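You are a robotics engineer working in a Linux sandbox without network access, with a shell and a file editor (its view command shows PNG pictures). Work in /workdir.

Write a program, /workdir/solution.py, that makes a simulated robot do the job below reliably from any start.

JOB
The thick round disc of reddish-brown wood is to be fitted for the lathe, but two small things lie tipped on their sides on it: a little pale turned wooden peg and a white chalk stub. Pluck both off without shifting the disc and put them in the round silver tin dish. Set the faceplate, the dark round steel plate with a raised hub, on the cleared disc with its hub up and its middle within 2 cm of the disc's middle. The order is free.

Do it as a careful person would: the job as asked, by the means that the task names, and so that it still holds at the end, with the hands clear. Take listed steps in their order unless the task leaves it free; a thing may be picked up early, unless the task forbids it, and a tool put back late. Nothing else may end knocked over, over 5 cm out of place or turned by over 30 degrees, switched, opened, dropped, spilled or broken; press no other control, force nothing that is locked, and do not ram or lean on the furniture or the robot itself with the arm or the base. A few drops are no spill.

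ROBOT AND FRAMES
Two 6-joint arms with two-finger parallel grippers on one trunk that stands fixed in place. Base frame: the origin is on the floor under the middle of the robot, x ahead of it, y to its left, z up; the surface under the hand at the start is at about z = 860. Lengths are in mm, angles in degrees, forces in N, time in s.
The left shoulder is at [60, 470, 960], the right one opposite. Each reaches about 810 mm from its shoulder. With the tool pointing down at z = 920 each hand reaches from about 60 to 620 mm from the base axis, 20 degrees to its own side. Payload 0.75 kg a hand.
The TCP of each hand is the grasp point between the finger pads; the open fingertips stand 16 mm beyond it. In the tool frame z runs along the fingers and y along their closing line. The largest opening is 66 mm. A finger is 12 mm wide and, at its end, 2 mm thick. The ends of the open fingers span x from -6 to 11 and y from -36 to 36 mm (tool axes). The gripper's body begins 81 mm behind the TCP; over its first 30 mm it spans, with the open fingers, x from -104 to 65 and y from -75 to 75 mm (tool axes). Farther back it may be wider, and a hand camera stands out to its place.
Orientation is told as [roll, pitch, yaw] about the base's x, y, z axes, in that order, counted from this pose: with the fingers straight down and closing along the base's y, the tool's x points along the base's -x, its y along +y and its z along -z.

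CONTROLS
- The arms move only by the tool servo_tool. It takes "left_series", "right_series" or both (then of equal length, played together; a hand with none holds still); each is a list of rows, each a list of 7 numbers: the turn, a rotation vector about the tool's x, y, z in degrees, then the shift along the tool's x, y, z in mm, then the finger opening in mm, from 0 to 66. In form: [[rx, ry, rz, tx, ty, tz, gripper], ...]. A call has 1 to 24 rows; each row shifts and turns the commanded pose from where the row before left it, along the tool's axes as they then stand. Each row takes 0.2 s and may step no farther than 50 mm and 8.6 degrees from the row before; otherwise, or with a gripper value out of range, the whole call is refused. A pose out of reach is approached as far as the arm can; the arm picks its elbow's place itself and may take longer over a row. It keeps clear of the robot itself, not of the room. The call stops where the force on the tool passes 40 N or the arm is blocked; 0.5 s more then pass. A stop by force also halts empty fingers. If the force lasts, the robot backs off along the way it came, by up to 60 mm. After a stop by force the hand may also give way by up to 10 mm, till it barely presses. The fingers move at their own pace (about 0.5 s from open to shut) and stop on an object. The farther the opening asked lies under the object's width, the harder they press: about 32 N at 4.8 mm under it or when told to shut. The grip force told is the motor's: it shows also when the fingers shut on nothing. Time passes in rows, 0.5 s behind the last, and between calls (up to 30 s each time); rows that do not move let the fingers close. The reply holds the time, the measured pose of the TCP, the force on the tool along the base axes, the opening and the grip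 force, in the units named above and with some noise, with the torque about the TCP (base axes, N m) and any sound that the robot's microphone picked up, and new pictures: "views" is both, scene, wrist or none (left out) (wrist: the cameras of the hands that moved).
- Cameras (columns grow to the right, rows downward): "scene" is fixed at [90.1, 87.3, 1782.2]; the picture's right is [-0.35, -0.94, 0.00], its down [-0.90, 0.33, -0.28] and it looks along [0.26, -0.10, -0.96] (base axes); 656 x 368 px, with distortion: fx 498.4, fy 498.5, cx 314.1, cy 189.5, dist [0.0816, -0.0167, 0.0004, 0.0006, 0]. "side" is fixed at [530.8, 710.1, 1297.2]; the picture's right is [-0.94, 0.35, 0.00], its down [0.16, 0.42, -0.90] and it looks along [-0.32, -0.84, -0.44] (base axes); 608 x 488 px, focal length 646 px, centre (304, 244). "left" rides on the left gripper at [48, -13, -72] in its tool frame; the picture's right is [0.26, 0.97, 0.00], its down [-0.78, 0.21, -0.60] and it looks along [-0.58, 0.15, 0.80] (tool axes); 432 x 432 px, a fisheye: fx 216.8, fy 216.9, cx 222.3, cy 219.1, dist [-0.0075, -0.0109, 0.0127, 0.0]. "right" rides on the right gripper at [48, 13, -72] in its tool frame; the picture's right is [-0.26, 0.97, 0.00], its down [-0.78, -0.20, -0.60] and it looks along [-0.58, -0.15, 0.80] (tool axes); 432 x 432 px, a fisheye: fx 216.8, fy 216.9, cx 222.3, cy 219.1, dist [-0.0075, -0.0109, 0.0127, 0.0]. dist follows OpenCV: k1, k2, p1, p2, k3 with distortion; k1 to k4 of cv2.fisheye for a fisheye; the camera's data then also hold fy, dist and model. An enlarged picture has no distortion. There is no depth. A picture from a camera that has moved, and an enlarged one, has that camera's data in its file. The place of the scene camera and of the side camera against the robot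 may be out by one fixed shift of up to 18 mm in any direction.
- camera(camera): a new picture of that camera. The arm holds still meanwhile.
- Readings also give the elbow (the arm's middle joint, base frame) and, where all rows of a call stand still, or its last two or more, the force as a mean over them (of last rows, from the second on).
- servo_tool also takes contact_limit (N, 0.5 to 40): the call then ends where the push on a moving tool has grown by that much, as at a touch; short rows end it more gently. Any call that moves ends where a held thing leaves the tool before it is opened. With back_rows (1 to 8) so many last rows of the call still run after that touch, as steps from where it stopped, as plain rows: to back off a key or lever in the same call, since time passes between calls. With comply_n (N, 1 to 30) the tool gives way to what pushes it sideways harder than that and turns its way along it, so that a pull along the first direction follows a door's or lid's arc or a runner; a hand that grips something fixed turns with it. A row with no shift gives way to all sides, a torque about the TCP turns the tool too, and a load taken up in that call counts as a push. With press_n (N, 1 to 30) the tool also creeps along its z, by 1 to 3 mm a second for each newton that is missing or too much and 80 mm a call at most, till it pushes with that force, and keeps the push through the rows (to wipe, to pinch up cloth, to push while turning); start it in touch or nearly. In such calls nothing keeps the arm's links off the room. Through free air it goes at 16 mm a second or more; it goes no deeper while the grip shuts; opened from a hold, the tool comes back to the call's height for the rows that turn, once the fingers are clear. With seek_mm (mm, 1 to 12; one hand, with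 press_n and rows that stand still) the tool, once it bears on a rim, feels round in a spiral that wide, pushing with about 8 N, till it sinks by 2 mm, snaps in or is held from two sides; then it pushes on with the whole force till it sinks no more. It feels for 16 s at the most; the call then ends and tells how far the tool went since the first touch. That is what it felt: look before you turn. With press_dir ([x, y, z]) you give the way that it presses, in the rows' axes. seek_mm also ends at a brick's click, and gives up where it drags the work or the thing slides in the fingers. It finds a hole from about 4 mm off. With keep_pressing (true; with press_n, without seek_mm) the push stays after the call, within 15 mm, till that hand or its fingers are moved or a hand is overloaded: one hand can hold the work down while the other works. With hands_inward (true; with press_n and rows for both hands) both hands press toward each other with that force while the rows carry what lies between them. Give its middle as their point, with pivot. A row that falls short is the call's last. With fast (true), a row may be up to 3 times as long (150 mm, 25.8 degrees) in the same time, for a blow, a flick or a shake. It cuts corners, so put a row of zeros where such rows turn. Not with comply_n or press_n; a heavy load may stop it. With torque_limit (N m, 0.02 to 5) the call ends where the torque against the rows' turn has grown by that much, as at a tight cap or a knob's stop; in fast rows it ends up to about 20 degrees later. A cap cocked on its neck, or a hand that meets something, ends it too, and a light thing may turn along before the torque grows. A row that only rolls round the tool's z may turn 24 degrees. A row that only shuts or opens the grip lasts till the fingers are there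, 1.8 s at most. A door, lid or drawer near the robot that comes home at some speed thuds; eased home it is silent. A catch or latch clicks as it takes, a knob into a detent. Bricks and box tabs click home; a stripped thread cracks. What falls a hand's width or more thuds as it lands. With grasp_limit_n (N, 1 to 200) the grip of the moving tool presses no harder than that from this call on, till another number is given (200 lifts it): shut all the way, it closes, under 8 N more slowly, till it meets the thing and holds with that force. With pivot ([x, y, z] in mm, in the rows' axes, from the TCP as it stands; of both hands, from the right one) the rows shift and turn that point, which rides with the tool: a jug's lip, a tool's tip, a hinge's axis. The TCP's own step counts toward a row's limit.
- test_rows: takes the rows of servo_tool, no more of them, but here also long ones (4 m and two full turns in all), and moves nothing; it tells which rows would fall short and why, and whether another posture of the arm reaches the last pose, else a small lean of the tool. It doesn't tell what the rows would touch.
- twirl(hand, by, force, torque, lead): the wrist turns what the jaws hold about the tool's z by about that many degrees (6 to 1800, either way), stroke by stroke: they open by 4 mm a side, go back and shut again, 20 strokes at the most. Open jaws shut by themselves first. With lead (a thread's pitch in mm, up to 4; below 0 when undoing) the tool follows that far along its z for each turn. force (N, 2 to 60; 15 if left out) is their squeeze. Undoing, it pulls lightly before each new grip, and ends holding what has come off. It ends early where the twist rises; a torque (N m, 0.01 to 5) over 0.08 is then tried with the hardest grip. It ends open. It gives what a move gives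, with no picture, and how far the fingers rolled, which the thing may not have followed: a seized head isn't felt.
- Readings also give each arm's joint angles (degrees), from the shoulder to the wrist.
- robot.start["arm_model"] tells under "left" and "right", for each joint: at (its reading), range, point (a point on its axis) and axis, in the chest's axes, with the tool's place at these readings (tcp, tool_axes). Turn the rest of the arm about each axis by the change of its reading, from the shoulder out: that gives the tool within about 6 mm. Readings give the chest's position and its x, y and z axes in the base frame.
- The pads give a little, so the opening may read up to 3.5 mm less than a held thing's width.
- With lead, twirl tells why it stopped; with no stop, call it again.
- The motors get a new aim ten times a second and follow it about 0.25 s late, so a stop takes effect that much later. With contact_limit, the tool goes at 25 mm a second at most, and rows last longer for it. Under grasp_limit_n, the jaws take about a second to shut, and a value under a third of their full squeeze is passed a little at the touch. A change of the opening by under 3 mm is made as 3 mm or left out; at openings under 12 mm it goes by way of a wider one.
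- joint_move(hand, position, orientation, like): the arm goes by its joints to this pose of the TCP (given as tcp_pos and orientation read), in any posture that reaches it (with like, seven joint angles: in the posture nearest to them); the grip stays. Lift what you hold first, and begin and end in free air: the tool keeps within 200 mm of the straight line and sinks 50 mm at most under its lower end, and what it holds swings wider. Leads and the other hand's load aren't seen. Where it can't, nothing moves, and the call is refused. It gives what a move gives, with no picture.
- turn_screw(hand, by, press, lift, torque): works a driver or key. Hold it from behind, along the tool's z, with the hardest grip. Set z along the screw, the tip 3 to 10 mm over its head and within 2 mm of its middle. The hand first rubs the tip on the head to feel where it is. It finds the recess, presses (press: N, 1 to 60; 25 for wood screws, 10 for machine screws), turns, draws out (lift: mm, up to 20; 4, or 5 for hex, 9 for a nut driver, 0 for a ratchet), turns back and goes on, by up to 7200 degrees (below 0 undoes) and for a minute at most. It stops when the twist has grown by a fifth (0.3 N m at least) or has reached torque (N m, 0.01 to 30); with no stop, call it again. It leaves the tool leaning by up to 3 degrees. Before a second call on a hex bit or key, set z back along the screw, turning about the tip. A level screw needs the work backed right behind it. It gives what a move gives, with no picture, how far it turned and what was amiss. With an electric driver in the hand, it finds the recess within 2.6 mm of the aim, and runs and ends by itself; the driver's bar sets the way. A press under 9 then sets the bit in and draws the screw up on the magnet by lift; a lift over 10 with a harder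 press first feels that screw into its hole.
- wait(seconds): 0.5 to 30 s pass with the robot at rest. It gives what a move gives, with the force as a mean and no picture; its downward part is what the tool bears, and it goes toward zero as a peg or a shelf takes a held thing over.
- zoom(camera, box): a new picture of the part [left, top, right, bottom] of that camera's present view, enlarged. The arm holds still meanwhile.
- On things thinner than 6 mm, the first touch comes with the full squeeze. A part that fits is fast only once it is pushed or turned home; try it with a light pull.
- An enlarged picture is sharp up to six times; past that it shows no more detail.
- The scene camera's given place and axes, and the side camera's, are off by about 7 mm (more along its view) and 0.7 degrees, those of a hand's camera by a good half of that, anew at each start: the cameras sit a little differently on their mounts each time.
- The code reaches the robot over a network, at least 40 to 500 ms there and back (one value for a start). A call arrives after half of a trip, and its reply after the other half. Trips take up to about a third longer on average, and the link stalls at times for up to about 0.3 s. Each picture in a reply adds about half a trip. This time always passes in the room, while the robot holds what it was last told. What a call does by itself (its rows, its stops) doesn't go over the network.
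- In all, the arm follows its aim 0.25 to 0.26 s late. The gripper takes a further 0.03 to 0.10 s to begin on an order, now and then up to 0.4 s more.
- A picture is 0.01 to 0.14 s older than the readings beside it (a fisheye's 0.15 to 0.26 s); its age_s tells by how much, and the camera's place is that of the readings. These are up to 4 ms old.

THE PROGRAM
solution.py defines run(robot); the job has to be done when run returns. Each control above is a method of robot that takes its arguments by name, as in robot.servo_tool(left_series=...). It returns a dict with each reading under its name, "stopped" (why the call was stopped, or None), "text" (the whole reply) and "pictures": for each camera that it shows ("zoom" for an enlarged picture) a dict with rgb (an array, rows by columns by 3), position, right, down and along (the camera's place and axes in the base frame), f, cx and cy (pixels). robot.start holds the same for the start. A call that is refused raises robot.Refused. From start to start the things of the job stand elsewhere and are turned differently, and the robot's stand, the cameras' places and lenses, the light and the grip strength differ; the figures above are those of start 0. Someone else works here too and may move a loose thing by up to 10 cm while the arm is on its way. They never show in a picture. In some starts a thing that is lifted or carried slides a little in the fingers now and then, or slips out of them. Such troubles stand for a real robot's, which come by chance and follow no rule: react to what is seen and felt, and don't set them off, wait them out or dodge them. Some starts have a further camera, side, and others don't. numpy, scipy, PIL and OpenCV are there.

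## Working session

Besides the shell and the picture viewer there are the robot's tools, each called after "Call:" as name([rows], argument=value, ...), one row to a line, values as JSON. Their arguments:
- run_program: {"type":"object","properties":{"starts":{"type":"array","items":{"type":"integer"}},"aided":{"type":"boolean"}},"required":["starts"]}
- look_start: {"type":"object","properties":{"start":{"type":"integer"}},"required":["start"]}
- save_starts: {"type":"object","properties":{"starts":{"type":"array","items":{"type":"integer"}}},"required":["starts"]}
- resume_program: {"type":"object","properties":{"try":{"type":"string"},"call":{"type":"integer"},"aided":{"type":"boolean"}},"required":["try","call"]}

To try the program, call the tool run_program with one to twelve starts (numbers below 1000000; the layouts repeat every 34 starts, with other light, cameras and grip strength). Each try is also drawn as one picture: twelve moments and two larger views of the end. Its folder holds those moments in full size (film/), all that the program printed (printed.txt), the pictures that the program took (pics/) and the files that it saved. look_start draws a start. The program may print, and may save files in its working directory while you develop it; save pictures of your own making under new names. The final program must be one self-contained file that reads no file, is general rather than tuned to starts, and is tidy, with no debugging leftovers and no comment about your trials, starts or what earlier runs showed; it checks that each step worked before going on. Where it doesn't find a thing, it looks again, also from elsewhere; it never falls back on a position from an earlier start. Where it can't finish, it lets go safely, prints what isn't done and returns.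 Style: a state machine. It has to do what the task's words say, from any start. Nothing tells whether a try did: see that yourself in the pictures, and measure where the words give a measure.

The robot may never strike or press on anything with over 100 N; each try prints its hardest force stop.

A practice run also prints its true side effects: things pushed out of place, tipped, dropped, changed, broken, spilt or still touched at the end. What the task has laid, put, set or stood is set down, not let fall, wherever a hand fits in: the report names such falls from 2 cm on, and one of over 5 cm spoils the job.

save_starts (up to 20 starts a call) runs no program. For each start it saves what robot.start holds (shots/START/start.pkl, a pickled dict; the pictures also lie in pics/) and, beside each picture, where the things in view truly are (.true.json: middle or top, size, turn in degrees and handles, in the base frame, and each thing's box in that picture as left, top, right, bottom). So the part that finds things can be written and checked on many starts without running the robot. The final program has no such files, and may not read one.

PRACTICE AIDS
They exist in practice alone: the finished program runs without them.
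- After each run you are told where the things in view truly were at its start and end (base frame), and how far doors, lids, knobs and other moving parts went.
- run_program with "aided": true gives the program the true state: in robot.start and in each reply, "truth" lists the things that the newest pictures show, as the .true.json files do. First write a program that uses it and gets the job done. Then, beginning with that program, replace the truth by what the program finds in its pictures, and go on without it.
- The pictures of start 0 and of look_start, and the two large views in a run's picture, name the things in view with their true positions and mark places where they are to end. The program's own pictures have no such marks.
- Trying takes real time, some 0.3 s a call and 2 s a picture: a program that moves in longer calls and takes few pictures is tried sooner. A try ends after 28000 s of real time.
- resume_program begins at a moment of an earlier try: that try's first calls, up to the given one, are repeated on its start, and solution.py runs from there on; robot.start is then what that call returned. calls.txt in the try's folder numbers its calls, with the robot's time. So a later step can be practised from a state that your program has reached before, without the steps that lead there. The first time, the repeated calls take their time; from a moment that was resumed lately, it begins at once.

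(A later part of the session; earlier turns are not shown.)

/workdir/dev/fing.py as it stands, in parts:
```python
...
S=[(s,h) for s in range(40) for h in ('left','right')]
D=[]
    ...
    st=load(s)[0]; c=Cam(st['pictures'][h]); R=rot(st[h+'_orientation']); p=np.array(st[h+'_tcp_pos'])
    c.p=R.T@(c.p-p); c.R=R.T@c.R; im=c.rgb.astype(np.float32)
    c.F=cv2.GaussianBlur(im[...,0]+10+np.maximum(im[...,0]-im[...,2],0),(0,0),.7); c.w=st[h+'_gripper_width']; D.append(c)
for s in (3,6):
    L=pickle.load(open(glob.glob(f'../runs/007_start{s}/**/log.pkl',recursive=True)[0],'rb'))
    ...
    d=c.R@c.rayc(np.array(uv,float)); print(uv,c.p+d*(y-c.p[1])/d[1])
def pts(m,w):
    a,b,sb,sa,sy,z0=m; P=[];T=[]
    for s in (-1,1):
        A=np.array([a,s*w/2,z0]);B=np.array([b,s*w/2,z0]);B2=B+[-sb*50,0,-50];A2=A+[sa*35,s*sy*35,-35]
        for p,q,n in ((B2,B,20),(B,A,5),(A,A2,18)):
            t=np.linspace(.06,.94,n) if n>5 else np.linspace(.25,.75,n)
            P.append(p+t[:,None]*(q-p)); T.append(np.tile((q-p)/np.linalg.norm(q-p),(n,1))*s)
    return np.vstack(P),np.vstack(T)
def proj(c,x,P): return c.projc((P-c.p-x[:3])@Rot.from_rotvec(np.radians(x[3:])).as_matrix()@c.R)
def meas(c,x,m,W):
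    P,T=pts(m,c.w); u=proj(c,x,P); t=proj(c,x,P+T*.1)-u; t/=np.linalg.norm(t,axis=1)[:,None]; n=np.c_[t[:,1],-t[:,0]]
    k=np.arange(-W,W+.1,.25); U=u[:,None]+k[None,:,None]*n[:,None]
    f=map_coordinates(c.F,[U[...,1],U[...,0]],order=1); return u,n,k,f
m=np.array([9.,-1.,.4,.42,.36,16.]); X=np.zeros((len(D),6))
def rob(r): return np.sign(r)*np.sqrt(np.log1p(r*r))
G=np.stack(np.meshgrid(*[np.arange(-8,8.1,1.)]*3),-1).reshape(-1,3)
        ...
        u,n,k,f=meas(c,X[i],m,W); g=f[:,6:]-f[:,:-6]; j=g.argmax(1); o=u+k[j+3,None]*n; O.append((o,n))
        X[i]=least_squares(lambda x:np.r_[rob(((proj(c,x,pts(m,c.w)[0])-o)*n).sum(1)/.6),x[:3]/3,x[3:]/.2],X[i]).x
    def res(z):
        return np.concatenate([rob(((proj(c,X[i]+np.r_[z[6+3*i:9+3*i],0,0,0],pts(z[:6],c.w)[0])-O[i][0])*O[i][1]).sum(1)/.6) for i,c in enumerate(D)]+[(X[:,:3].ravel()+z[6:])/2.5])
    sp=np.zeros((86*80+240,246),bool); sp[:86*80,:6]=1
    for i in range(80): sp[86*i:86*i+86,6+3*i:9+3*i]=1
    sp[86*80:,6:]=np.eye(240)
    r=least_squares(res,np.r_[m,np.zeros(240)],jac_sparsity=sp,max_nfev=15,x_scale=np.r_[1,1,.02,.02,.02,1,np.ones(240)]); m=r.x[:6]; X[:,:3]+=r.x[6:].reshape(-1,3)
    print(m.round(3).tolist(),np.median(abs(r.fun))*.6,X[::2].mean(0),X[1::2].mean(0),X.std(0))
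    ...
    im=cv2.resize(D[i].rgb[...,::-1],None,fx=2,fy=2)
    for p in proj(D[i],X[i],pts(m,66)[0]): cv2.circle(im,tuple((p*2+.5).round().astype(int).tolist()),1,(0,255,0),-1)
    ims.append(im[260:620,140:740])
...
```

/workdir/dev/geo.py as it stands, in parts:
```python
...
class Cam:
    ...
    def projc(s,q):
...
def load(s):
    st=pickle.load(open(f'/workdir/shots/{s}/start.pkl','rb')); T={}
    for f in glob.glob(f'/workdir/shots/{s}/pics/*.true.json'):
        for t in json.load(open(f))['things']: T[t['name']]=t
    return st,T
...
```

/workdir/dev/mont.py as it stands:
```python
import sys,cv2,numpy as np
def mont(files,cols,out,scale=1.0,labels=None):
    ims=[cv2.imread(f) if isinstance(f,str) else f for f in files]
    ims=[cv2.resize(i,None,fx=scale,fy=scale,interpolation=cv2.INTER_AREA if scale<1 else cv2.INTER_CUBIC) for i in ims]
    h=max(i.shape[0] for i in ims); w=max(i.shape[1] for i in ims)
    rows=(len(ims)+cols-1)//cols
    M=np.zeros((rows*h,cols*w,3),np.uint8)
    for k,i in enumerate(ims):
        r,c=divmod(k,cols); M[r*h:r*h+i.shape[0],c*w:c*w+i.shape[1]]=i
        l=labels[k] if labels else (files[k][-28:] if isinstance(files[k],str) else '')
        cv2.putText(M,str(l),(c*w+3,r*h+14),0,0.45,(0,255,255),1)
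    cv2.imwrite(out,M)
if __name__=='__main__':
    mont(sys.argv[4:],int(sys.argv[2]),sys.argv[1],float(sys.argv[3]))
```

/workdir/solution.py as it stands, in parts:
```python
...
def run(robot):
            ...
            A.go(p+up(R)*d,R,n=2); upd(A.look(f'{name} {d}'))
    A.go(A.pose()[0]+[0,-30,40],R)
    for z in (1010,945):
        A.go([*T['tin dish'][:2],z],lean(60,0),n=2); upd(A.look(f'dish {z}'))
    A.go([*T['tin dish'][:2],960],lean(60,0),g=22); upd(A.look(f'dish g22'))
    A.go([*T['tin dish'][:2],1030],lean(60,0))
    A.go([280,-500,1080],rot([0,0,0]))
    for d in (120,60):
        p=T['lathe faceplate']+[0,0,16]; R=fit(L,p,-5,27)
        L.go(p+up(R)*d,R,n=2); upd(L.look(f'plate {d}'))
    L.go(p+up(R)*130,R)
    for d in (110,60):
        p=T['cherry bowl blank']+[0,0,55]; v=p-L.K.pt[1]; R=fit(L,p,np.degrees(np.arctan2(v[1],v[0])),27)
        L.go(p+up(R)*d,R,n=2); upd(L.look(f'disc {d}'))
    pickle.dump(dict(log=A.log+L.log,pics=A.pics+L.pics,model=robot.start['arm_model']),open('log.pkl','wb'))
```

View /workdir/dev/m.png

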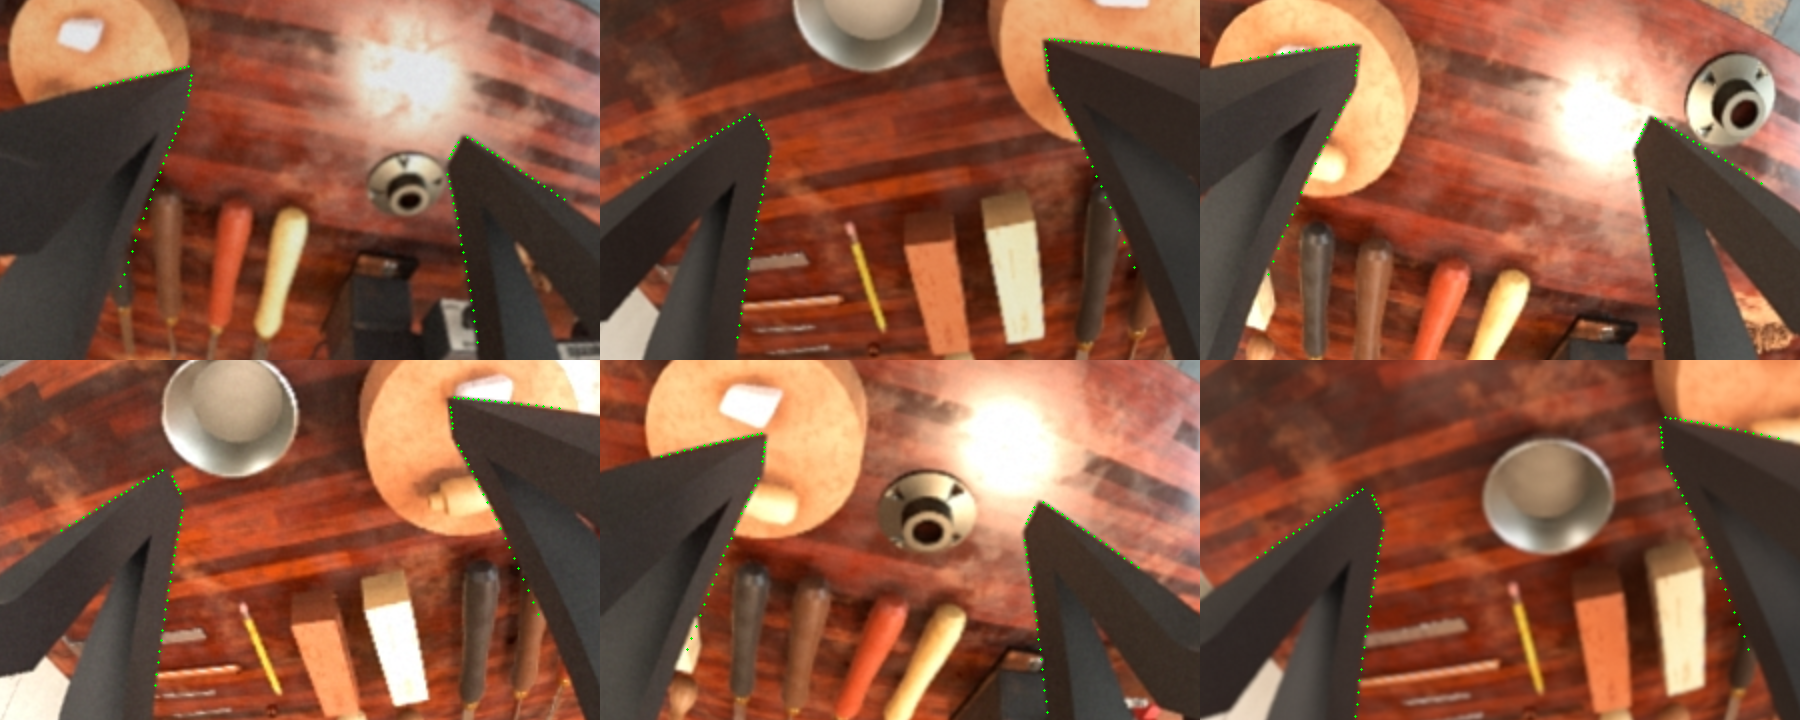

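```bash
cd /workdir/dev; python3 - <<'E'
s=open('fing.py').read()
s=s.replace("c.p=R.T@(c.p-p); c.R","c.sd=-1 if h=='left' else 1; c.p=np.array([48,13*c.sd,-72.]); c.R")
a=s.index("for s in (3,6):"); b=s.index("def pts")
s=s[:a]+s[b:]
s=s.replace("def pts(m,w):\n    a,b,sb,sa,sy,z0=m; P=[];T=[]\n    for s in (-1,1):","def pts(m,c):\n    w=c.w; a,b,sb,sby,sa1,z0,sa2=m; sy=.36; P=[];T=[]\n    for s in (-1,1):\n        sa=sa1 if s==c.sd else sa2")
s=s.replace("B2=B+[-sb*50,0,-50]","B2=B+[-sb*50,s*sby*50,-50]").replace("pts(m,c.w)","pts(m,c)").replace("pts(z[:6],c.w)","pts(z[:7],c)").replace("pts(m,66)","pts(m,D[i])")
s=s.replace("m=np.array([9.,-1.,.4,.42,.36,16.])","m=np.array([9.3,-.8,.19,.03,.25,16.,.25])")
s=s.replace("z[6+3*i:9+3*i]","z[7+3*i:10+3*i]").replace("z[6:]","z[7:]").replace("246","247").replace("sp[:86*80,:6]","sp[:86*80,:7]").replace("6+3*i:9+3*i","7+3*i:10+3*i").replace("sp[86*80:,6:]","sp[86*80:,7:]").replace("[1,1,.02,.02,.02,1,","[1,1,.02,.02,.02,1,.02,").replace("m=r.x[:6]","m=r.x[:7]").replace("r.x[6:]","r.x[7:]").replace("x[3:]/.2]","x[3:]/.1]")
s=s[:s.index("ims=[]")]+'''
print([ (D[i].R.T).round(4).tolist() for i in (0,1)], np.std([Rot.from_matrix(c.R@D[0].R.T).as_rotvec() for c in D[::2]],0)*57)
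for s in (3,6,25,32):
    L=pickle.load(open(glob.glob(f'../runs/007_start{s}/**/log.pkl',recursive=True)[0],'rb'))
    for h in ('left','right'):
        out=[X[S.index((s,h))][:3]]
        for p in L['pics']:
            if p['h']!=h or p['tag']=='scene' or p['width']<60: continue
            c=Cam(p['pic']); c0=D[S.index((s,h))]; c.p,c.R,c.sd,c.w=c0.p,c0.R,c0.sd,p['width']; im=c.rgb.astype(np.float32)
            c.F=cv2.GaussianBlur(im[...,0]+10+np.maximum(im[...,0]-im[...,2],0),(0,0),.7)
            u,n,k,f=meas(c,np.zeros(6),m,1); U=c.projc((pts(m,c)[0][None]-c.p-G[:,None])@c.R)
            sm=lambda U:map_coordinates(c.F,[U[...,1],U[...,0]],order=1)
            sc=np.clip(np.log(sm(U+2*n)/sm(U-2*n)),-.3,.6).mean(1); x=np.r_[G[sc.argmax()],0,0,0]
            for W in (4,3):
                u,n,k,f=meas(c,x,m,W); g=f[:,6:]-f[:,:-6]; j=g.argmax(1); o=u+k[j+3,None]*n
                x=least_squares(lambda x:np.r_[rob(((proj(c,x,pts(m,c)[0])-o)*n).sum(1)/.6),x[:3]/3,x[3:]/.1],x).x
            out.append(x[:3])
        print(s,h,*[o.round(1) for o in out])
'''
open('fing2.py','w').write(s)
E
python3 fing2.py
```

```text
[8.729, -1.618, 0.319, 0.079, 0.23, 16.314, 0.22] 0.20093543503923422 [ 0.05  0.75  0.07  0.06 -0.09 -0.02] [-0.04 -0.19 -0.07 -0.11 -0.09  0.07] [3.26 2.5  4.11 0.1  0.02 0.09]
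[8.856, -1.54, 0.338, 0.087, 0.229, 16.327, 0.218] 0.19168519796106723 [ 0.04  0.69  0.06  0.03 -0.02 -0.03] [-0.04 -0.14 -0.08 -0.09 -0.03  0.08] [3.24 2.5  4.1  0.1  0.04 0.13]
[8.885, -1.521, 0.342, 0.089, 0.229, 16.342, 0.217] 0.18614394487520775 [ 0.04  0.66  0.07  0.   -0.   -0.02] [-0.05 -0.1  -0.08 -0.06 -0.    0.07] [3.24 2.5  4.11 0.1  0.04 0.13]
[8.887, -1.527, 0.343, 0.089, 0.229, 16.332, 0.216] 0.21821911240206296 [ 0.03  0.65  0.07 -0.01  0.   -0.01] [-0.05 -0.1  -0.07 -0.05 -0.    0.07] [3.24 2.5  4.11 0.09 0.04 0.13]
[8.892, -1.516, 0.344, 0.089, 0.229, 16.326, 0.216] 0.1862641764236708 [ 0.03  0.65  0.08 -0.01  0.   -0.01] [-0.04 -0.09 -0.09 -0.05 -0.    0.06] [3.24 2.5  4.11 0.09 0.04 0.13]
[8.891, -1.524, 0.344, 0.09, 0.23, 16.324, 0.216] 0.21849086121021985 [ 0.03  0.65  0.09 -0.01  0.01 -0.01] [-0.05 -0.1  -0.08 -0.05 -0.    0.06] [3.24 2.5  4.11 0.09 0.04 0.12]
[8.895, -1.528, 0.344, 0.09, 0.23, 16.317, 0.216] 0.2289970171833606 [ 0.03  0.65  0.08 -0.01  0.   -0.01] [-0.04 -0.1  -0.08 -0.05 -0.    0.06] [3.24 2.5  4.1  0.09 0.04 0.12]
[8.895, -1.528, 0.344, 0.09, 0.23, 16.317, 0.216] 0.23206320318037252 [ 0.03  0.65  0.08 -0.01  0.   -0.  ] [-0.04 -0.09 -0.08 -0.05 -0.    0.06] [3.24 2.5  4.11 0.09 0.04 0.12]
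[1.34 2.14 2.52 2.94 3.25 3.56 3.85 4.24 4.79 5.16 5.61 5.74 6.   6.21 6.33 7.17 7.67 7.99 8.29 8.96]
[[[0.2552, 0.9669, -0.0001], [-0.7761, 0.2048, -0.5965], [-0.5767, 0.1523, 0.8026]], [[-0.2569, 0.9664, 0.0013], [-0.7765, -0.2056, -0.5956], [-0.5753, -0.1541, 0.8033]]] [0.06 0.05 0.06]
3 left [-5.3  1.9  5. ] [-5.3  1.9  5. ] [-5.3  2.   4.9] [-5.3  2.   4.9] [-5.3  2.   4.8]
3 right [1.9 4.5 1. ] [1.7 4.4 1.4] [1.8 4.5 1.4] [1.9 4.4 1.1] [1.9 4.5 0.9] [1.9 4.5 0.9]
6 left [ 1.7 -3.1 -0.2] [ 0.5 -3.5  2.8] [ 4.5 -2.  -7.5] [ 1.7 -3.1 -0.1] [ 1.7 -3.1 -0.2]
6 right [-1.8 -0.9 -3.1] [-1.9 -0.9 -3. ] [-1.8 -1.  -2.9] [-1.9 -0.9 -3. ] [-1.8 -0.9 -3.1] [-1.8 -0.9 -3. ]
25 left [-1.6 -1.1 -2.6] [-1.6 -1.1 -2.7] [-1.6 -1.1 -2.6] [-1.6 -1.1 -2.6] [-1.6 -1.1 -2.7]
25 right [ 1.2  0.4 -3.1] [ 1.1  0.4 -3.3] [ 1.1  0.4 -3.1] [ 1.2  0.4 -3.3] [ 1.1  0.4 -3.2] [ 1.1  0.4 -3.2]
32 left [0.  0.3 1.5] [0.  0.3 1.3] [-0.   0.3  1.4] [-0.   0.3  1.5] [0.  0.4 1.4]
32 right [ 2.9  5.3 -4.8] [ 2.3  5.4 -3.5] [ 2.8  5.3 -4.6] [ 2.9  5.2 -4.8] [ 2.8  5.2 -4.8] [ 2.9  5.3 -4.9]
```

```bash
cd /workdir
mkdir -p src; cat > src/a_base.py <<'E'
"""Clear the bowl blank (peg and chalk into the tin dish) and set the faceplate on it.

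The scene camera tells roughly where things are. The hand cameras then measure each
thing against the fingers, since the arms' own readings are several degrees off.
Lengths are in mm and angles in degrees unless a name says otherwise.
"""
import cv2
import numpy as np
from scipy.ndimage import map_coordinates
from scipy.optimize import least_squares
from scipy.spatial.transform import Rotation

UP = np.array([0.0, 0.0, 1.0])
TOOL_DOWN = np.diag([-1.0, 1.0, -1.0])
BENCH_Z = 860.0


# ---------------------------------------------------------------- geometry

def turn(vector):
    """Rotation matrix of a rotation vector."""
    return Rotation.from_rotvec(vector, degrees=True).as_matrix()


def turn_vector(matrix):
    return Rotation.from_matrix(matrix).as_rotvec(degrees=True)


def unit(vector):
    return vector / np.linalg.norm(vector, axis=-1, keepdims=True)


def heading(azimuth):
    """Level unit vector(s) at an azimuth."""
    a = np.radians(azimuth)
    return np.stack([np.cos(a), np.sin(a), np.zeros_like(a)], -1)


def azimuth_of(vector):
    return float(np.degrees(np.arctan2(vector[1], vector[0])))


def wrap(angle, period=360.0):
    return (angle + period / 2) % period - period / 2


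def gap(a, b):
    """Level distance between two points."""
    return float(np.hypot(a[0] - b[0], a[1] - b[1]))


def softened(residuals):
    """Residuals whose squares grow only logarithmically, so that outliers weigh little."""
    return np.sign(residuals) * np.sqrt(np.log1p(residuals ** 2))


E
cat > src/b_view.py <<'E'
# ---------------------------------------------------------------- pictures

class View:
    """A picture with its camera's lens and place."""

    def __init__(self, picture):
        self.rgb = np.asarray(picture["rgb"], np.float32)
        self.position = np.array(picture["position"], float)
        axes = np.array([picture["right"], picture["down"], picture["along"]], float).T
        self.axes = Rotation.from_matrix(axes).as_matrix()
        self.focal = np.array([picture["f"], picture.get("fy", picture["f"])], float)
        self.centre = np.array([picture["cx"], picture["cy"]], float)
        self.model = picture.get("model")
        self.dist = np.array(picture.get("dist", [0.0] * 5), float)
        self.usable = np.zeros(self.rgb.shape[:2], np.uint8)
        self.usable[2:-2, 2:-2] = 1
        if self.model == "fisheye":
            rows, columns = np.indices(self.usable.shape)
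            reach = np.hypot(columns - self.centre[0], rows - self.centre[1])
            self.usable[reach > 1.07 * self.focal[0]] = 0

    def project(self, points):
        local = (points - self.position) @ self.axes
        k = self.dist
        if self.model == "fisheye":
            r = np.hypot(local[..., 0], local[..., 1]) + 1e-9
            t = np.minimum(np.arctan2(r, local[..., 2]), 1.5)
            bent = t * (1 + k[0] * t ** 2 + k[1] * t ** 4 + k[2] * t ** 6 + k[3] * t ** 8)
            flat = local[..., :2] * (bent / r)[..., None]
        else:
            flat = np.clip(local[..., :2] / np.maximum(local[..., 2:], 1e-3), -1.4, 1.4)
            x, y = flat[..., 0], flat[..., 1]
            r2 = x * x + y * y
            gain = 1 + k[0] * r2 + k[1] * r2 ** 2 + k[4] * r2 ** 3
            flat = np.stack([x * gain + 2 * k[2] * x * y + k[3] * (r2 + 2 * x * x),
                             y * gain + 2 * k[3] * x * y + k[2] * (r2 + 2 * y * y)], -1)
        return flat * self.focal + self.centre

    def colours(self, pixels, image=None):
        """Colours at pixel places of any shape, and whether each may be used."""
        image = self.rgb if image is None else image
        at = [pixels[..., 1], pixels[..., 0]]
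        values = np.stack([map_coordinates(image[..., c], at, order=1) for c in range(3)], -1)
        return values, map_coordinates(self.usable, at, order=0) > 0

    def from_above(self, middle, half, step, frame=np.eye(3)):
        """The plane through a point as seen from above: its points, colours and usable part."""
        xs, ys = (np.arange(-h, h + step / 2, step) for h in np.broadcast_to(half, 2))
        points = middle + xs[:, None, None] * frame[:, 0] + ys[None, :, None] * frame[:, 1]
        pixels = self.project(points).astype(np.float32)
        image = cv2.remap(self.rgb, pixels, None, cv2.INTER_LINEAR)
        return points, image, cv2.remap(self.usable, pixels, None, cv2.INTER_NEAREST) > 0

    def hide(self, points, margin=3):
        """Marks the outline of a convex body as not to be used."""
        hull = cv2.convexHull(np.round(self.project(points)).astype(np.int32))
        cv2.fillConvexPoly(self.usable, hull, 0)
        cv2.polylines(self.usable, [hull], True, 0, 2 * margin)


def redness(rgb):
    return np.log((rgb[..., 0] + 8) / (rgb[..., 1] + 8))


def yellowness(rgb):
    return np.log((rgb[..., 1] + 8) / (rgb[..., 2] + 8))


def lightness(rgb):
    return np.log(rgb.mean(-1) + 20)


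def tones(rgb):
    """Three channels in which edges are measured, little swayed by exposure."""
    return np.stack([lightness(rgb), 1.3 * redness(rgb), 0.7 * yellowness(rgb)], -1)


def normals_of(view, points, tangents):
    """Pixels of points on an outline, and the outline's normals there."""
    pixels = view.project(points)
    along = unit(view.project(points + 0.1 * tangents) - pixels + 1e-9)
    return pixels, np.stack([along[..., 1], -along[..., 0]], -1)


# ---------------------------------------------------------------- the fingers in the picture

TIP_Z, TIP_BACK, TIP_FRONT = 16.3, -1.5, 8.9
PAD_MIDDLE = (TIP_BACK + TIP_FRONT) / 2


def finger_corners(opening, side, length):
    """A finger's tip corners and its edges' points some way up, in the tool frame."""
    back = np.array([TIP_BACK, side * opening / 2, TIP_Z])
    front = np.array([TIP_FRONT, side * opening / 2, TIP_Z])
    back_up = back + length * np.array([-0.344, side * 0.09, -1.0])
    front_up = front + length * np.array([0.225, side * 0.36, -1.0])
    return back_up, back, front, front_up


def finger_body(opening, side, length):
    """Corners of a wedge that holds a finger's end, in the tool frame."""
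    back_up, back, front, front_up = finger_corners(opening, side, length)
    swapped = [[back_up[0], front_up[1], back_up[2]], [front_up[0], back_up[1], front_up[2]]]
    return np.vstack([back_up, back, front, front_up, swapped])


def measure_mount(view, tool_place, tool_axes, opening):
    """How far the camera sits from its given place, told by the edges of the open fingers."""
    points, tangents = [], []
    for side in (-1, 1):
        back_up, back, front, _ = finger_corners(opening, side, 50)
        front_up = finger_corners(opening, side, 35)[3]
        for start, end, shares in ((back_up, back, np.linspace(0.06, 0.94, 20)),
                                   (back, front, np.linspace(0.25, 0.75, 5)),
                                   (front, front_up, np.linspace(0.06, 0.94, 18))):
            points.append(start + shares[:, None] * (end - start))
            tangents.append(np.tile(side * unit(end - start), (len(shares), 1)))
    points = tool_place + np.vstack(points) @ tool_axes.T
    normals = normals_of(view, points, np.vstack(tangents) @ tool_axes.T)[1]
    red, blue = view.rgb[..., 0], view.rgb[..., 2]
    not_finger = cv2.GaussianBlur(red + 10 + np.maximum(red - blue, 0), (0, 0), 0.7)

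    def sample(pixels):
        return map_coordinates(not_finger, [pixels[..., 1], pixels[..., 0]], order=1) + 1e-3

    def pixels_at(shift):
        return view.project(points - (shift @ tool_axes.T)[..., None, :])

    grid = np.stack(np.meshgrid(*[np.arange(-9.0, 9.1)] * 3), -1).reshape(-1, 3)
    pixels = pixels_at(grid)
    contrast = np.log(sample(pixels + 2 * normals) / sample(pixels - 2 * normals))
    shift = grid[np.clip(contrast, -0.3, 0.5).mean(1).argmax()]
    for width in (4, 3):
        steps = np.arange(-width, width + 0.1, 0.25)
        pixels = pixels_at(shift)
        profile = sample(pixels[:, None] + steps[:, None] * normals[:, None])
        edges = pixels + steps[(profile[:, 6:] - profile[:, :-6]).argmax(1) + 3, None] * normals

        def misses(s):
            return ((pixels_at(s) - edges) * normals).sum(1)

        shift = least_squares(lambda s: np.r_[softened(misses(s) / 0.6), s / 4], shift).x
    return shift, float(np.mean(np.abs(misses(shift)) < 0.7))


E
cat > src/c_round.py <<'E'
# ---------------------------------------------------------------- round things

class Round:
    """A round thing: rings (radius, height over the bench), the first being its main outline."""

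    def __init__(self, name, rings, solid, is_own_colour):
        self.name = name
        self.radius, self.height = rings[0]
        self.is_own_colour = is_own_colour
        around = heading(np.arange(0, 360, 5.0))
        self.outward = np.tile(around, (len(rings), 1))
        self.points = np.vstack([r * around + (h - self.height) * UP for r, h in rings])
        self.ring = np.repeat(np.arange(len(rings)), len(around))
        self.solid = solid

    def visible(self, eye):
        """Which ring points the thing itself does not hide from an eye in its own frame."""
        lengths = np.arange(2.0, 60.0, 1.5)[:, None, None]
        sight = self.points + lengths * unit(eye - self.points)
        inside = self.solid(np.hypot(sight[..., 0], sight[..., 1]), sight[..., 2] + self.height)
        return ~inside.any(0)


def is_wood(rgb):
    return (redness(rgb) < 0.75) & (yellowness(rgb) > 0.18)


def is_metal(rgb):
    return redness(rgb) < 0.25


DISC = Round("disc", [(75.0, 50.0), (74.0, 0.0)],
             lambda r, h: (r < 77) & (h < 49.9), is_wood)
DISH = Round("dish", [(45.0, 36.0), (33.0, 3.0)],
             lambda r, h: (h > 30) & (h < 35.9) & (r > 41.5), is_metal)
PLATE = Round("faceplate", [(40.0, 7.5), (19.0, 28.0), (12.5, 28.0)],
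              lambda r, h: (r < 22) & (h < 27.9), is_metal)


class Sighting:
    """A round thing as one picture shows it: the middle of its main ring, and its up axis."""

    def __init__(self, place, tilt, support=0.0, seen=0.0):
        self.place, self.tilt, self.support, self.seen = place, tilt, support, seen
        self.frame = turn([tilt[0], tilt[1], 0.0])


def round_candidates(view, thing, middle, half, scales, count):
    """The likeliest middles of a round thing in a window, from its outline and colour."""
    step = 2.0
    level = np.array([middle[0], middle[1], BENCH_Z + thing.height])
    margin = 1.2 * thing.radius
    points, image, usable = view.from_above(level, np.add(half, margin), step)
    usable = cv2.erode(usable.astype(np.uint8), np.ones((5, 5), np.uint8))
    channels = cv2.GaussianBlur(tones(image), (0, 0), 0.8)
    dx = cv2.Sobel(channels, cv2.CV_32F, 0, 1) / 8
    dy = cv2.Sobel(channels, cv2.CV_32F, 1, 0) / 8
    xx, xy, yy = (dx * dx).sum(-1), (dx * dy).sum(-1), (dy * dy).sum(-1)
    directions = heading(np.arange(0, 360, 7.5))
    edges = []
    for c, s, _ in directions:
        across = np.sqrt(np.abs(c * c * xx + 2 * c * s * xy + s * s * yy))
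        along = np.sqrt(np.abs(s * s * xx - 2 * c * s * xy + c * c * yy))
        edge = np.clip((across - 1.5 * along) / 0.07, 0, 1)
        edges.append(np.where(usable, cv2.GaussianBlur(edge, (0, 0), 0.7), 0.3))
    own = np.where(usable, thing.is_own_colour(image), 0.6).astype(np.float32)
    size = int(thing.radius / step) * 2 - 3
    kernel = cv2.getStructuringElement(cv2.MORPH_ELLIPSE, (size, size)).astype(np.float32)
    colour = cv2.filter2D(own, -1, kernel / kernel.sum())
    border = int(np.ceil(margin / step))
    rows, columns = (n - 2 * border for n in own.shape)
    inner = np.s_[border:border + rows, border:border + columns]
    scores = np.zeros((len(scales), rows, columns), np.float32)
    for score, scale in zip(scores, scales):
        offsets = np.round(directions[:, :2] * thing.radius * scale / step).astype(int) + border
        for edge, (i, j) in zip(edges, offsets):
            score += edge[i:i + rows, j:j + columns] / len(edges)
        score *= colour[inner]
    found = []
    for _ in range(count):
        k, i, j = np.unravel_index(scores.argmax(), scores.shape)
        if scores[k, i, j] < 0.22:
            break
        found.append(view.position + (points[inner][i, j] - view.position) / scales[k])
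        scores[:, max(i - 8, 0):i + 9, max(j - 8, 0):j + 9] = 0
    return found


def fit_round(view, thing, place, tilt_spread, height_spread):
    """Draws a round thing's rings onto the picture's edges, from a rough place on."""
    smooth = cv2.GaussianBlur(view.rgb, (0, 0), 0.6)
    state = np.r_[place, 0.0, 0.0]

    def posed(x):
        return x[:3] + thing.points @ turn([x[3], x[4], 0.0]).T

    for width, rings in ((5.0, 1), (3.0, 1), (3.0, 3), (2.0, 3), (1.5, 3)):
        frame = turn([state[3], state[4], 0.0])
        points = posed(state)
        pixels, normals = normals_of(view, points, np.cross(UP, thing.outward) @ frame.T)
        pixels_per_mm = view.focal[0] / np.linalg.norm(state[:3] - view.position)
        reach = max(width * pixels_per_mm, 2.0) + 1.0
        steps = np.arange(-reach, reach + 0.1, 0.25)
        rgb, usable = view.colours(pixels[:, None] + steps[:, None] * normals[:, None], smooth)
        profile = np.sqrt(rgb / (rgb.mean((1, 2), keepdims=True) + 10))
        strength = np.linalg.norm(profile[:, 8:] - profile[:, :-8], axis=-1)
        best = (strength * (1 - 0.3 * (steps[4:-4] / reach) ** 2)).argmax(1)
        edges = pixels + steps[best + 4, None] * normals
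        expected = thing.visible((view.position - state[:3]) @ frame) & usable.all(1)
        sharp = (strength.max(1) > 0.07) & (best > 0) & (best < strength.shape[1] - 1)
        used = expected & sharp & (thing.ring < rings)
        if used.sum() < 15:
            return None

        def misses(x):
            return ((view.project(posed(x)) - edges) * normals).sum(1)

        def cost(x):
            prior = [x[3] / tilt_spread, x[4] / tilt_spread,
                     (x[2] - BENCH_Z - thing.height) / height_spread]
            return np.r_[0.7 * softened(misses(x)[used] / (0.3 * reach)), prior]

        state = least_squares(cost, state, max_nfev=25).x
    agrees = used & (np.abs(misses(state)) < max(0.8, 0.6 * pixels_per_mm))
    main = thing.ring == 0
    return Sighting(state[:3], state[3:], agrees.sum() / expected.sum(),
                    (agrees & main).sum() / main.sum())


E
cat > dev/build.sh <<'E'
cd /workdir; cat src/[a-z]_*.py > dev/sol.py; [ "$1" = install ] && cp dev/sol.py solution.py; true
E
sh dev/build.sh; cd dev; cat > t_scene.py <<'E'
from sol import *
import geo,time
from mont import mont
N={'disc':'cherry bowl blank','dish':'tin dish','faceplate':'lathe faceplate'}
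for s in range(40):
    st,T=geo.load(s); v=View(st['pictures']['scene']); out=''
    t0=time.time()
    for th in (DISC,DISH,PLATE):
        c=round_candidates(v,th,[400,30,0],(260,500),[1.0],3)
        f=[fit_round(v,th,p,0.3,5) for p in c]; f=[x for x in f if x]
        out+=f' |{th.name[:4]} '+' '.join(f"{'*' if gap(x.place,T[N[th.name]]['centre'])<45 else ''}{x.support:.2f}" for x in f)
    print(s,out,round(time.time()-t0,1))
E
python3 t_scene.py
```

```text
0  |disc *0.83 0.40 0.43 |dish *0.85 0.39 0.33 |face 0.30 0.24 0.28 0.9
1  |disc *0.93 0.34 0.31 |dish *1.00 0.34 0.34 |face 0.17 0.21 *0.61 0.9
2  |disc *0.85 0.35 0.39 |dish *0.85 0.36 0.38 |face *0.77 0.25 0.20 0.8
3  |disc *0.90 0.35 0.31 |dish *0.95 0.35 0.32 |face *0.81 0.20 0.25 0.8
4  |disc *0.92 0.32 0.47 |dish *0.86 0.32 0.37 |face *0.72 0.28 0.17 0.8
5  |disc *0.88 0.49 0.44 |dish *0.68 0.38 0.39 |face *0.71 0.25 0.30 0.8
6  |disc *1.00 0.39 0.33 |dish *0.85 0.36 0.26 |face 0.19 *0.69 0.24 0.9
7  |disc *0.79 0.42 0.38 |dish *0.85 0.34 0.32 |face *0.75 0.21 0.31 0.8
8  |disc *0.81 0.33 0.29 |dish *0.92 0.42 0.29 |face 0.21 *0.59 0.24 0.8
9  |disc *0.94 *0.32 0.29 |dish *0.71 0.21 0.28 |face *0.81 0.20 0.20 0.8
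10  |disc *0.93 *0.46 0.42 |dish *0.80 0.31 0.37 |face 0.35 0.29 *0.69 0.8
11  |disc *0.82 *0.31 0.26 |dish *0.85 0.40 0.49 |face *0.77 0.25 0.31 0.8
12  |disc *1.00 0.35 0.38 |dish *0.74 0.30 *0.35 |face *0.83 0.19 0.14 0.8
13  |disc *0.82 0.46 0.29 |dish *0.99 0.34 0.49 |face 0.21 *0.69 0.23 0.8
14  |disc *1.00 0.38 0.41 |dish *0.86 *0.35 0.31 |face 0.19 *0.69 0.26 0.8
15  |disc *0.85 0.42 0.42 |dish 0.36 *0.38 0.32 |face *0.43 0.19 0.23 0.8
16  |disc *0.90 0.29 0.26 |dish *0.95 0.42 0.38 |face 0.24 *0.62 0.21 0.8
17  |disc *0.76 *0.47 0.46 |dish *0.93 0.32 0.38 |face *0.82 0.32 0.26 0.8
18  |disc *0.94 0.38 0.44 |dish *0.83 *0.37 0.26 |face *0.71 0.20 0.25 0.8
19  |disc *1.00 0.28 0.39 |dish *0.52 0.34 0.30 |face *0.77 0.28 0.21 0.8
20  |disc *0.64 0.38 0.36 |dish *0.60 0.43 0.30 |face *0.71 0.19 0.21 0.8
21  |disc *0.82 0.46 0.36 |dish *0.91 0.31 0.26 |face 0.23 0.19 *0.64 0.8
22  |disc *0.90 0.28 0.43 |dish *0.92 0.39 0.41 |face *0.75 0.25 0.26 0.8
23  |disc *0.75 0.39 0.41 |dish *0.85 0.45 0.38 |face *0.75 0.27 0.28 0.8
24  |disc *1.00 0.44 0.40 |dish *0.78 0.20 0.24 |face *0.70 0.25 0.25 0.8
25  |disc *1.00 0.38 0.46 |dish *0.74 0.22 0.35 |face *0.79 0.21 0.26 0.8
26  |disc *0.90 0.40 0.38 |dish *0.78 0.42 0.38 |face 0.23 *0.46 0.18 0.8
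27  |disc *0.93 0.32 0.29 |dish *0.80 0.24 0.29 |face 0.23 *0.50 0.19 0.8
28  |disc *1.00 0.53 0.50 |dish *0.92 0.42 0.24 |face 0.24 *0.71 0.22 0.8
29  |disc *0.97 0.42 0.35 |dish *0.59 0.37 0.50 |face *0.62 0.25 0.25 0.8
30  |disc *0.86 0.24 *0.24 |dish *0.74 *0.39 *0.27 |face *0.82 0.20 0.25 0.8
31  |disc *0.94 0.38 0.38 |dish *0.85 *0.31 *0.36 |face 0.19 0.24 *0.69 0.8
32  |disc *1.00 0.52 0.44 |dish *0.83 0.30 0.31 |face *0.73 0.20 0.25 0.8
33  |disc *0.89 0.41 0.41 |dish *0.83 0.48 0.40 |face *0.75 0.16 0.27 0.8
34  |disc *0.90 0.29 0.35 |dish *0.88 *0.33 0.27 |face *0.88 0.24 0.16 0.8
35  |disc *0.97 0.33 0.24 |dish *0.84 0.45 0.32 |face 0.29 *0.71 0.12 0.8
36  |disc *0.92 0.21 0.39 |dish *0.84 0.30 0.27 |face *0.86 0.23 0.20 0.8
37  |disc *1.00 0.44 0.46 |dish *0.86 0.33 0.42 |face 0.25 0.28 0.25 0.8
38  |disc *0.82 0.24 0.31 |dish *0.80 0.37 0.24 |face *0.72 0.28 0.26 0.8
39  |disc *0.75 0.46 0.38 |dish *0.81 0.37 0.38 |face *0.81 0.20 0.29 0.8
```

```bash
cd /workdir/dev; cat > t_hand.py <<'E'
from sol import *
import geo,time,pickle,glob
from mont import mont
np.set_printoptions(suppress=True,precision=1,linewidth=200)
N={'disc':'cherry bowl blank','dish':'tin dish','faceplate':'lathe faceplate'}
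def hview(p,shift=None):
    v=View(p['pic']); P,R=p['pose']; sd=-1 if p['h']=='left' else 1
    v.position=P+R@(np.array([48,13*sd,-72.])+(0 if shift is None else shift))
    if shift is not None:
        for s in (-1,1): v.hide(P+finger_body(p['width'],s,60)@R.T)
    return v
def draw(v,th,f):
    im=np.ascontiguousarray(v.rgb[...,::-1].astype(np.uint8))
    if f:
        vis=th.visible((v.position-f.place)@f.frame)
        for p in v.project(f.place+th.points@f.frame.T)[vis]: im[int(np.clip(round(p[1]),0,im.shape[0]-1)),int(np.clip(round(p[0]),0,im.shape[1]-1))]=(0,255,0)
    return im
if __name__=='__main__':
  ims=[]
  for s in (3,6,25,32):
    L=pickle.load(open(glob.glob(f'../runs/007_start{s}/**/log.pkl',recursive=True)[0],'rb')); T=geo.load(s)[1]
    M={}
    for h in ('left','right'):
        m=[measure_mount(hview(p),*p['pose'],p['width']) for p in L['pics'] if p['h']==h and p['tag']!='scene' and p['width']>60]
        M[h]=max(m,key=lambda x:x[1])[0]; print(h,M[h],np.array([x[1]*10 for x in m]))
    for p in L['pics'][1:]:
        v=hview(p,M[p['h']]); th=DISH if 'dish' in p['tag'] else PLATE if 'plate' in p['tag'] else DISC
        t=np.array([*T[N[th.name]]['centre'][:2],860+th.height]); t0=time.time()
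        c=round_candidates(v,th,t,60,np.arange(.85,1.16,.03),2)
        f=[x for x in (fit_round(v,th,q,4,12) for q in c) if x]; f=max(f,key=lambda x:x.support,default=None)
        if f:
            cam=t+f.frame.T@(v.position-f.place)-v.position; tcp=t+f.frame.T@(p['pose'][0]-f.place)-p['pose'][0]
            print(s,f"{p['tag']:22s} sup {f.support:.2f} seen {f.seen:.2f} d",f.place-t,'tilt',f.tilt,'tcp err',tcp,round(time.time()-t0,1))
        else: print(s,p['tag'],'none')
        if s==32: ims.append(draw(v,th,f)[:220,60:380])
  mont(ims,4,'m.png',1.5)
E
python3 t_hand.py
```

```text
left [-5.3  2.   5. ] [8.4 6.5 8.4 8.4]
right [2.  4.5 0.9] [6.5 6.2 7.6 8.8 9.7]
3 small turned peg 55    sup 0.89 seen 0.71 d [  1.1  -5.8 -14.2] tilt [-4.2 -3.1] tcp err [ 3.4 -0.2 11.7] 0.1
3 chalk stub 55          sup 0.94 seen 0.93 d [ 4.7 -3.9 -8.9] tilt [-3.9 -3.6] tcp err [ 0.2 -1.4 10.3] 0.1
3 dish 1010              sup 0.89 seen 0.93 d [  7.2 -13.7  -2.4] tilt [-4.6 -2.1] tcp err [-3.   4.3  3.3] 0.1
3 dish 945               sup 0.77 seen 0.88 d [ 5.1 -8.2 -3.3] tilt [-4. -2.] tcp err [-3.2  4.4  3.9] 0.1
3 dish g22               sup 0.84 seen 0.75 d [ 5.4 -9.1 -3.4] tilt [-4.2 -2. ] tcp err [-3.1  4.2  3.9] 0.1
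3 scene none
3 plate 120              sup 0.87 seen 0.74 d [-7.3 -3.5 -6.6] tilt [-3.   3.3] tcp err [-1.1 -4.2  5.3] 0.1
3 plate 60               sup 0.91 seen 0.67 d [-3.9  2.6 -5.4] tilt [-2.9  3.2] tcp err [-1.  -7.   4.4] 0.1
3 disc 110               sup 0.98 seen 0.86 d [-9.   3.7 -2.5] tilt [-1.7  4.5] tcp err [-2.1 -7.9  1.8] 0.1
3 disc 60                sup 1.00 seen 0.85 d [-3.8  5.8 -2.1] tilt [-1.5  4.5] tcp err [-3.4 -8.2  1.5] 0.1
left [ 4.  -2.4 -5.6] [7.6 5.7 6.7 7.1]
right [-1.8 -1.1 -3.3] [6.9 7.  8.  8.1 7.2]
6 small turned peg 55    sup 0.98 seen 0.82 d [-2.8  2.9  5.9] tilt [2.2 4.2] tcp err [-2.1 -0.4 -3.3] 0.1
6 chalk stub 55          sup 0.98 seen 0.90 d [-3.9 -3.   0. ] tilt [1.9 3.8] tcp err [-0.8  5.4 -2. ] 0.1
6 dish 1010              sup 0.87 seen 0.89 d [-6.2  5.9 -0.5] tilt [2.7 0.9] tcp err [ 4.3 -0.5  0.8] 0.1
6 dish 945               sup 0.73 seen 0.75 d [-3.3  2.6 -1.5] tilt [2.8 0.9] tcp err [ 2.5 -0.2  1.6] 0.1
6 dish g22               sup 0.83 seen 0.74 d [-3.9  3.1 -0.5] tilt [2.4 1.1] tcp err [ 2.5 -0.3  0.7] 0.1
6 scene none
6 plate 120              sup 0.90 seen 0.86 d [-11.3  -6.6   1.8] tilt [-2.8  2. ] tcp err [ 6.4 -0.  -2.3] 0.1
6 plate 60               sup 0.86 seen 0.62 d [-9.7 -2.2  2.9] tilt [-2.6  2. ] tcp err [ 7.1 -1.3 -3.2] 0.1
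6 disc 110               sup 0.96 seen 0.96 d [-8.2 -4.3  8.8] tilt [-2.8  1.6] tcp err [ 4.7 -2.  -8.1] 0.1
6 disc 60                sup 0.97 seen 0.93 d [-6.1 -1.6  8.4] tilt [-3.   1.6] tcp err [ 3.8 -2.6 -7.7] 0.1
left [-1.5 -1.1 -2.5] [9.9 9.5 9.3 9.1]
right [ 1.1  0.4 -3.2] [6.3 6.2 7.4 9.4 9.3]
25 small turned peg 55    sup 0.89 seen 0.71 d [-2.7 -0.6  1.5] tilt [0.  3.8] tcp err [-2.2  0.6  0.4] 0.1
25 chalk stub 55          sup 0.93 seen 0.92 d [-2.3 -5.3 -3.4] tilt [-0.   3.2] tcp err [-1.9  5.3  1.5] 0.1
25 dish 1010              sup 0.92 seen 0.93 d [-4.5 -0.2 -0.6] tilt [0.8 1. ] tcp err [2.5 1.7 0.7] 0.1
25 dish 945               sup 0.75 seen 0.82 d [-1.9 -1.3 -1.9] tilt [0.6 0.8] tcp err [1.2 1.8 1.9] 0.1
25 dish g22               sup 0.82 seen 0.67 d [-2.6 -1.3 -1.4] tilt [0.6 0.9] tcp err [1.5 2.  1.5] 0.1
25 scene none
25 plate 120              sup 0.88 seen 0.72 d [ 0.6 -3.6 -0.5] tilt [-1.2  0.1] tcp err [-0.7  0.7  0.6] 0.1
25 plate 60               sup 0.87 seen 0.60 d [-0.5 -1.9  0.1] tilt [-1.   0.6] tcp err [-0.2  0.4 -0.2] 0.1
25 disc 110               sup 0.96 seen 0.96 d [-1.1 -4.   1. ] tilt [-1.2  0.4] tcp err [ 0.2  1.2 -0.7] 0.1
25 disc 60                sup 0.96 seen 0.93 d [-1.  -2.7  0.8] tilt [-1.3  0.2] tcp err [ 0.7  0.7 -0.5] 0.1
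left [-0.1  0.1  1.4] [9.4 9.8 9.3 9.4]
right [ 2.8  5.2 -5. ] [6.5 7.9 7.4 9.1 9.8]
32 small turned peg 55    sup 0.97 seen 0.79 d [  1.  -12.8 -12.6] tilt [-5.2 -1.8] tcp err [ 1.7  5.  11.2] 0.1
32 chalk stub 55          sup 0.94 seen 0.90 d [  6.5 -10.9  -9.4] tilt [-5.2 -2.1] tcp err [-3.5  3.5 10.7] 0.1
32 dish 1010              sup 0.83 seen 0.85 d [  2.6 -18.5  -2.3] tilt [-5.3 -0.5] tcp err [-1.6  7.5  3.5] 0.1
32 dish 945               sup 0.61 seen 0.76 d [  3.5 -11.9  -4.5] tilt [-3.5 -0. ] tcp err [-3.5  8.8  5. ] 0.1
32 dish g22               sup 0.66 seen 0.62 d [  3.6 -13.7  -5.8] tilt [-3.9  0.3] tcp err [-4.   9.1  6.5] 0.1
32 scene none
32 plate 120              sup 0.86 seen 0.69 d [ 7.6 16.6  0.1] tilt [2.4 1.4] tcp err [-11.1 -10.8  -0.5] 0.1
32 plate 60               sup 0.95 seen 0.65 d [ 8.9 12.9 -0. ] tilt [2.4 1.1] tcp err [-10.4  -9.5   0. ] 0.1
32 disc 110               sup 0.97 seen 0.89 d [ 0.5 16.2 -5.4] tilt [2.7 2.2] tcp err [-6.  -9.5  4.4] 0.1
32 disc 60                sup 0.95 seen 0.88 d [ 1.8 12.6 -4.7] tilt [2.8 2.1] tcp err [-5.  -8.2  4.2] 0.1
```

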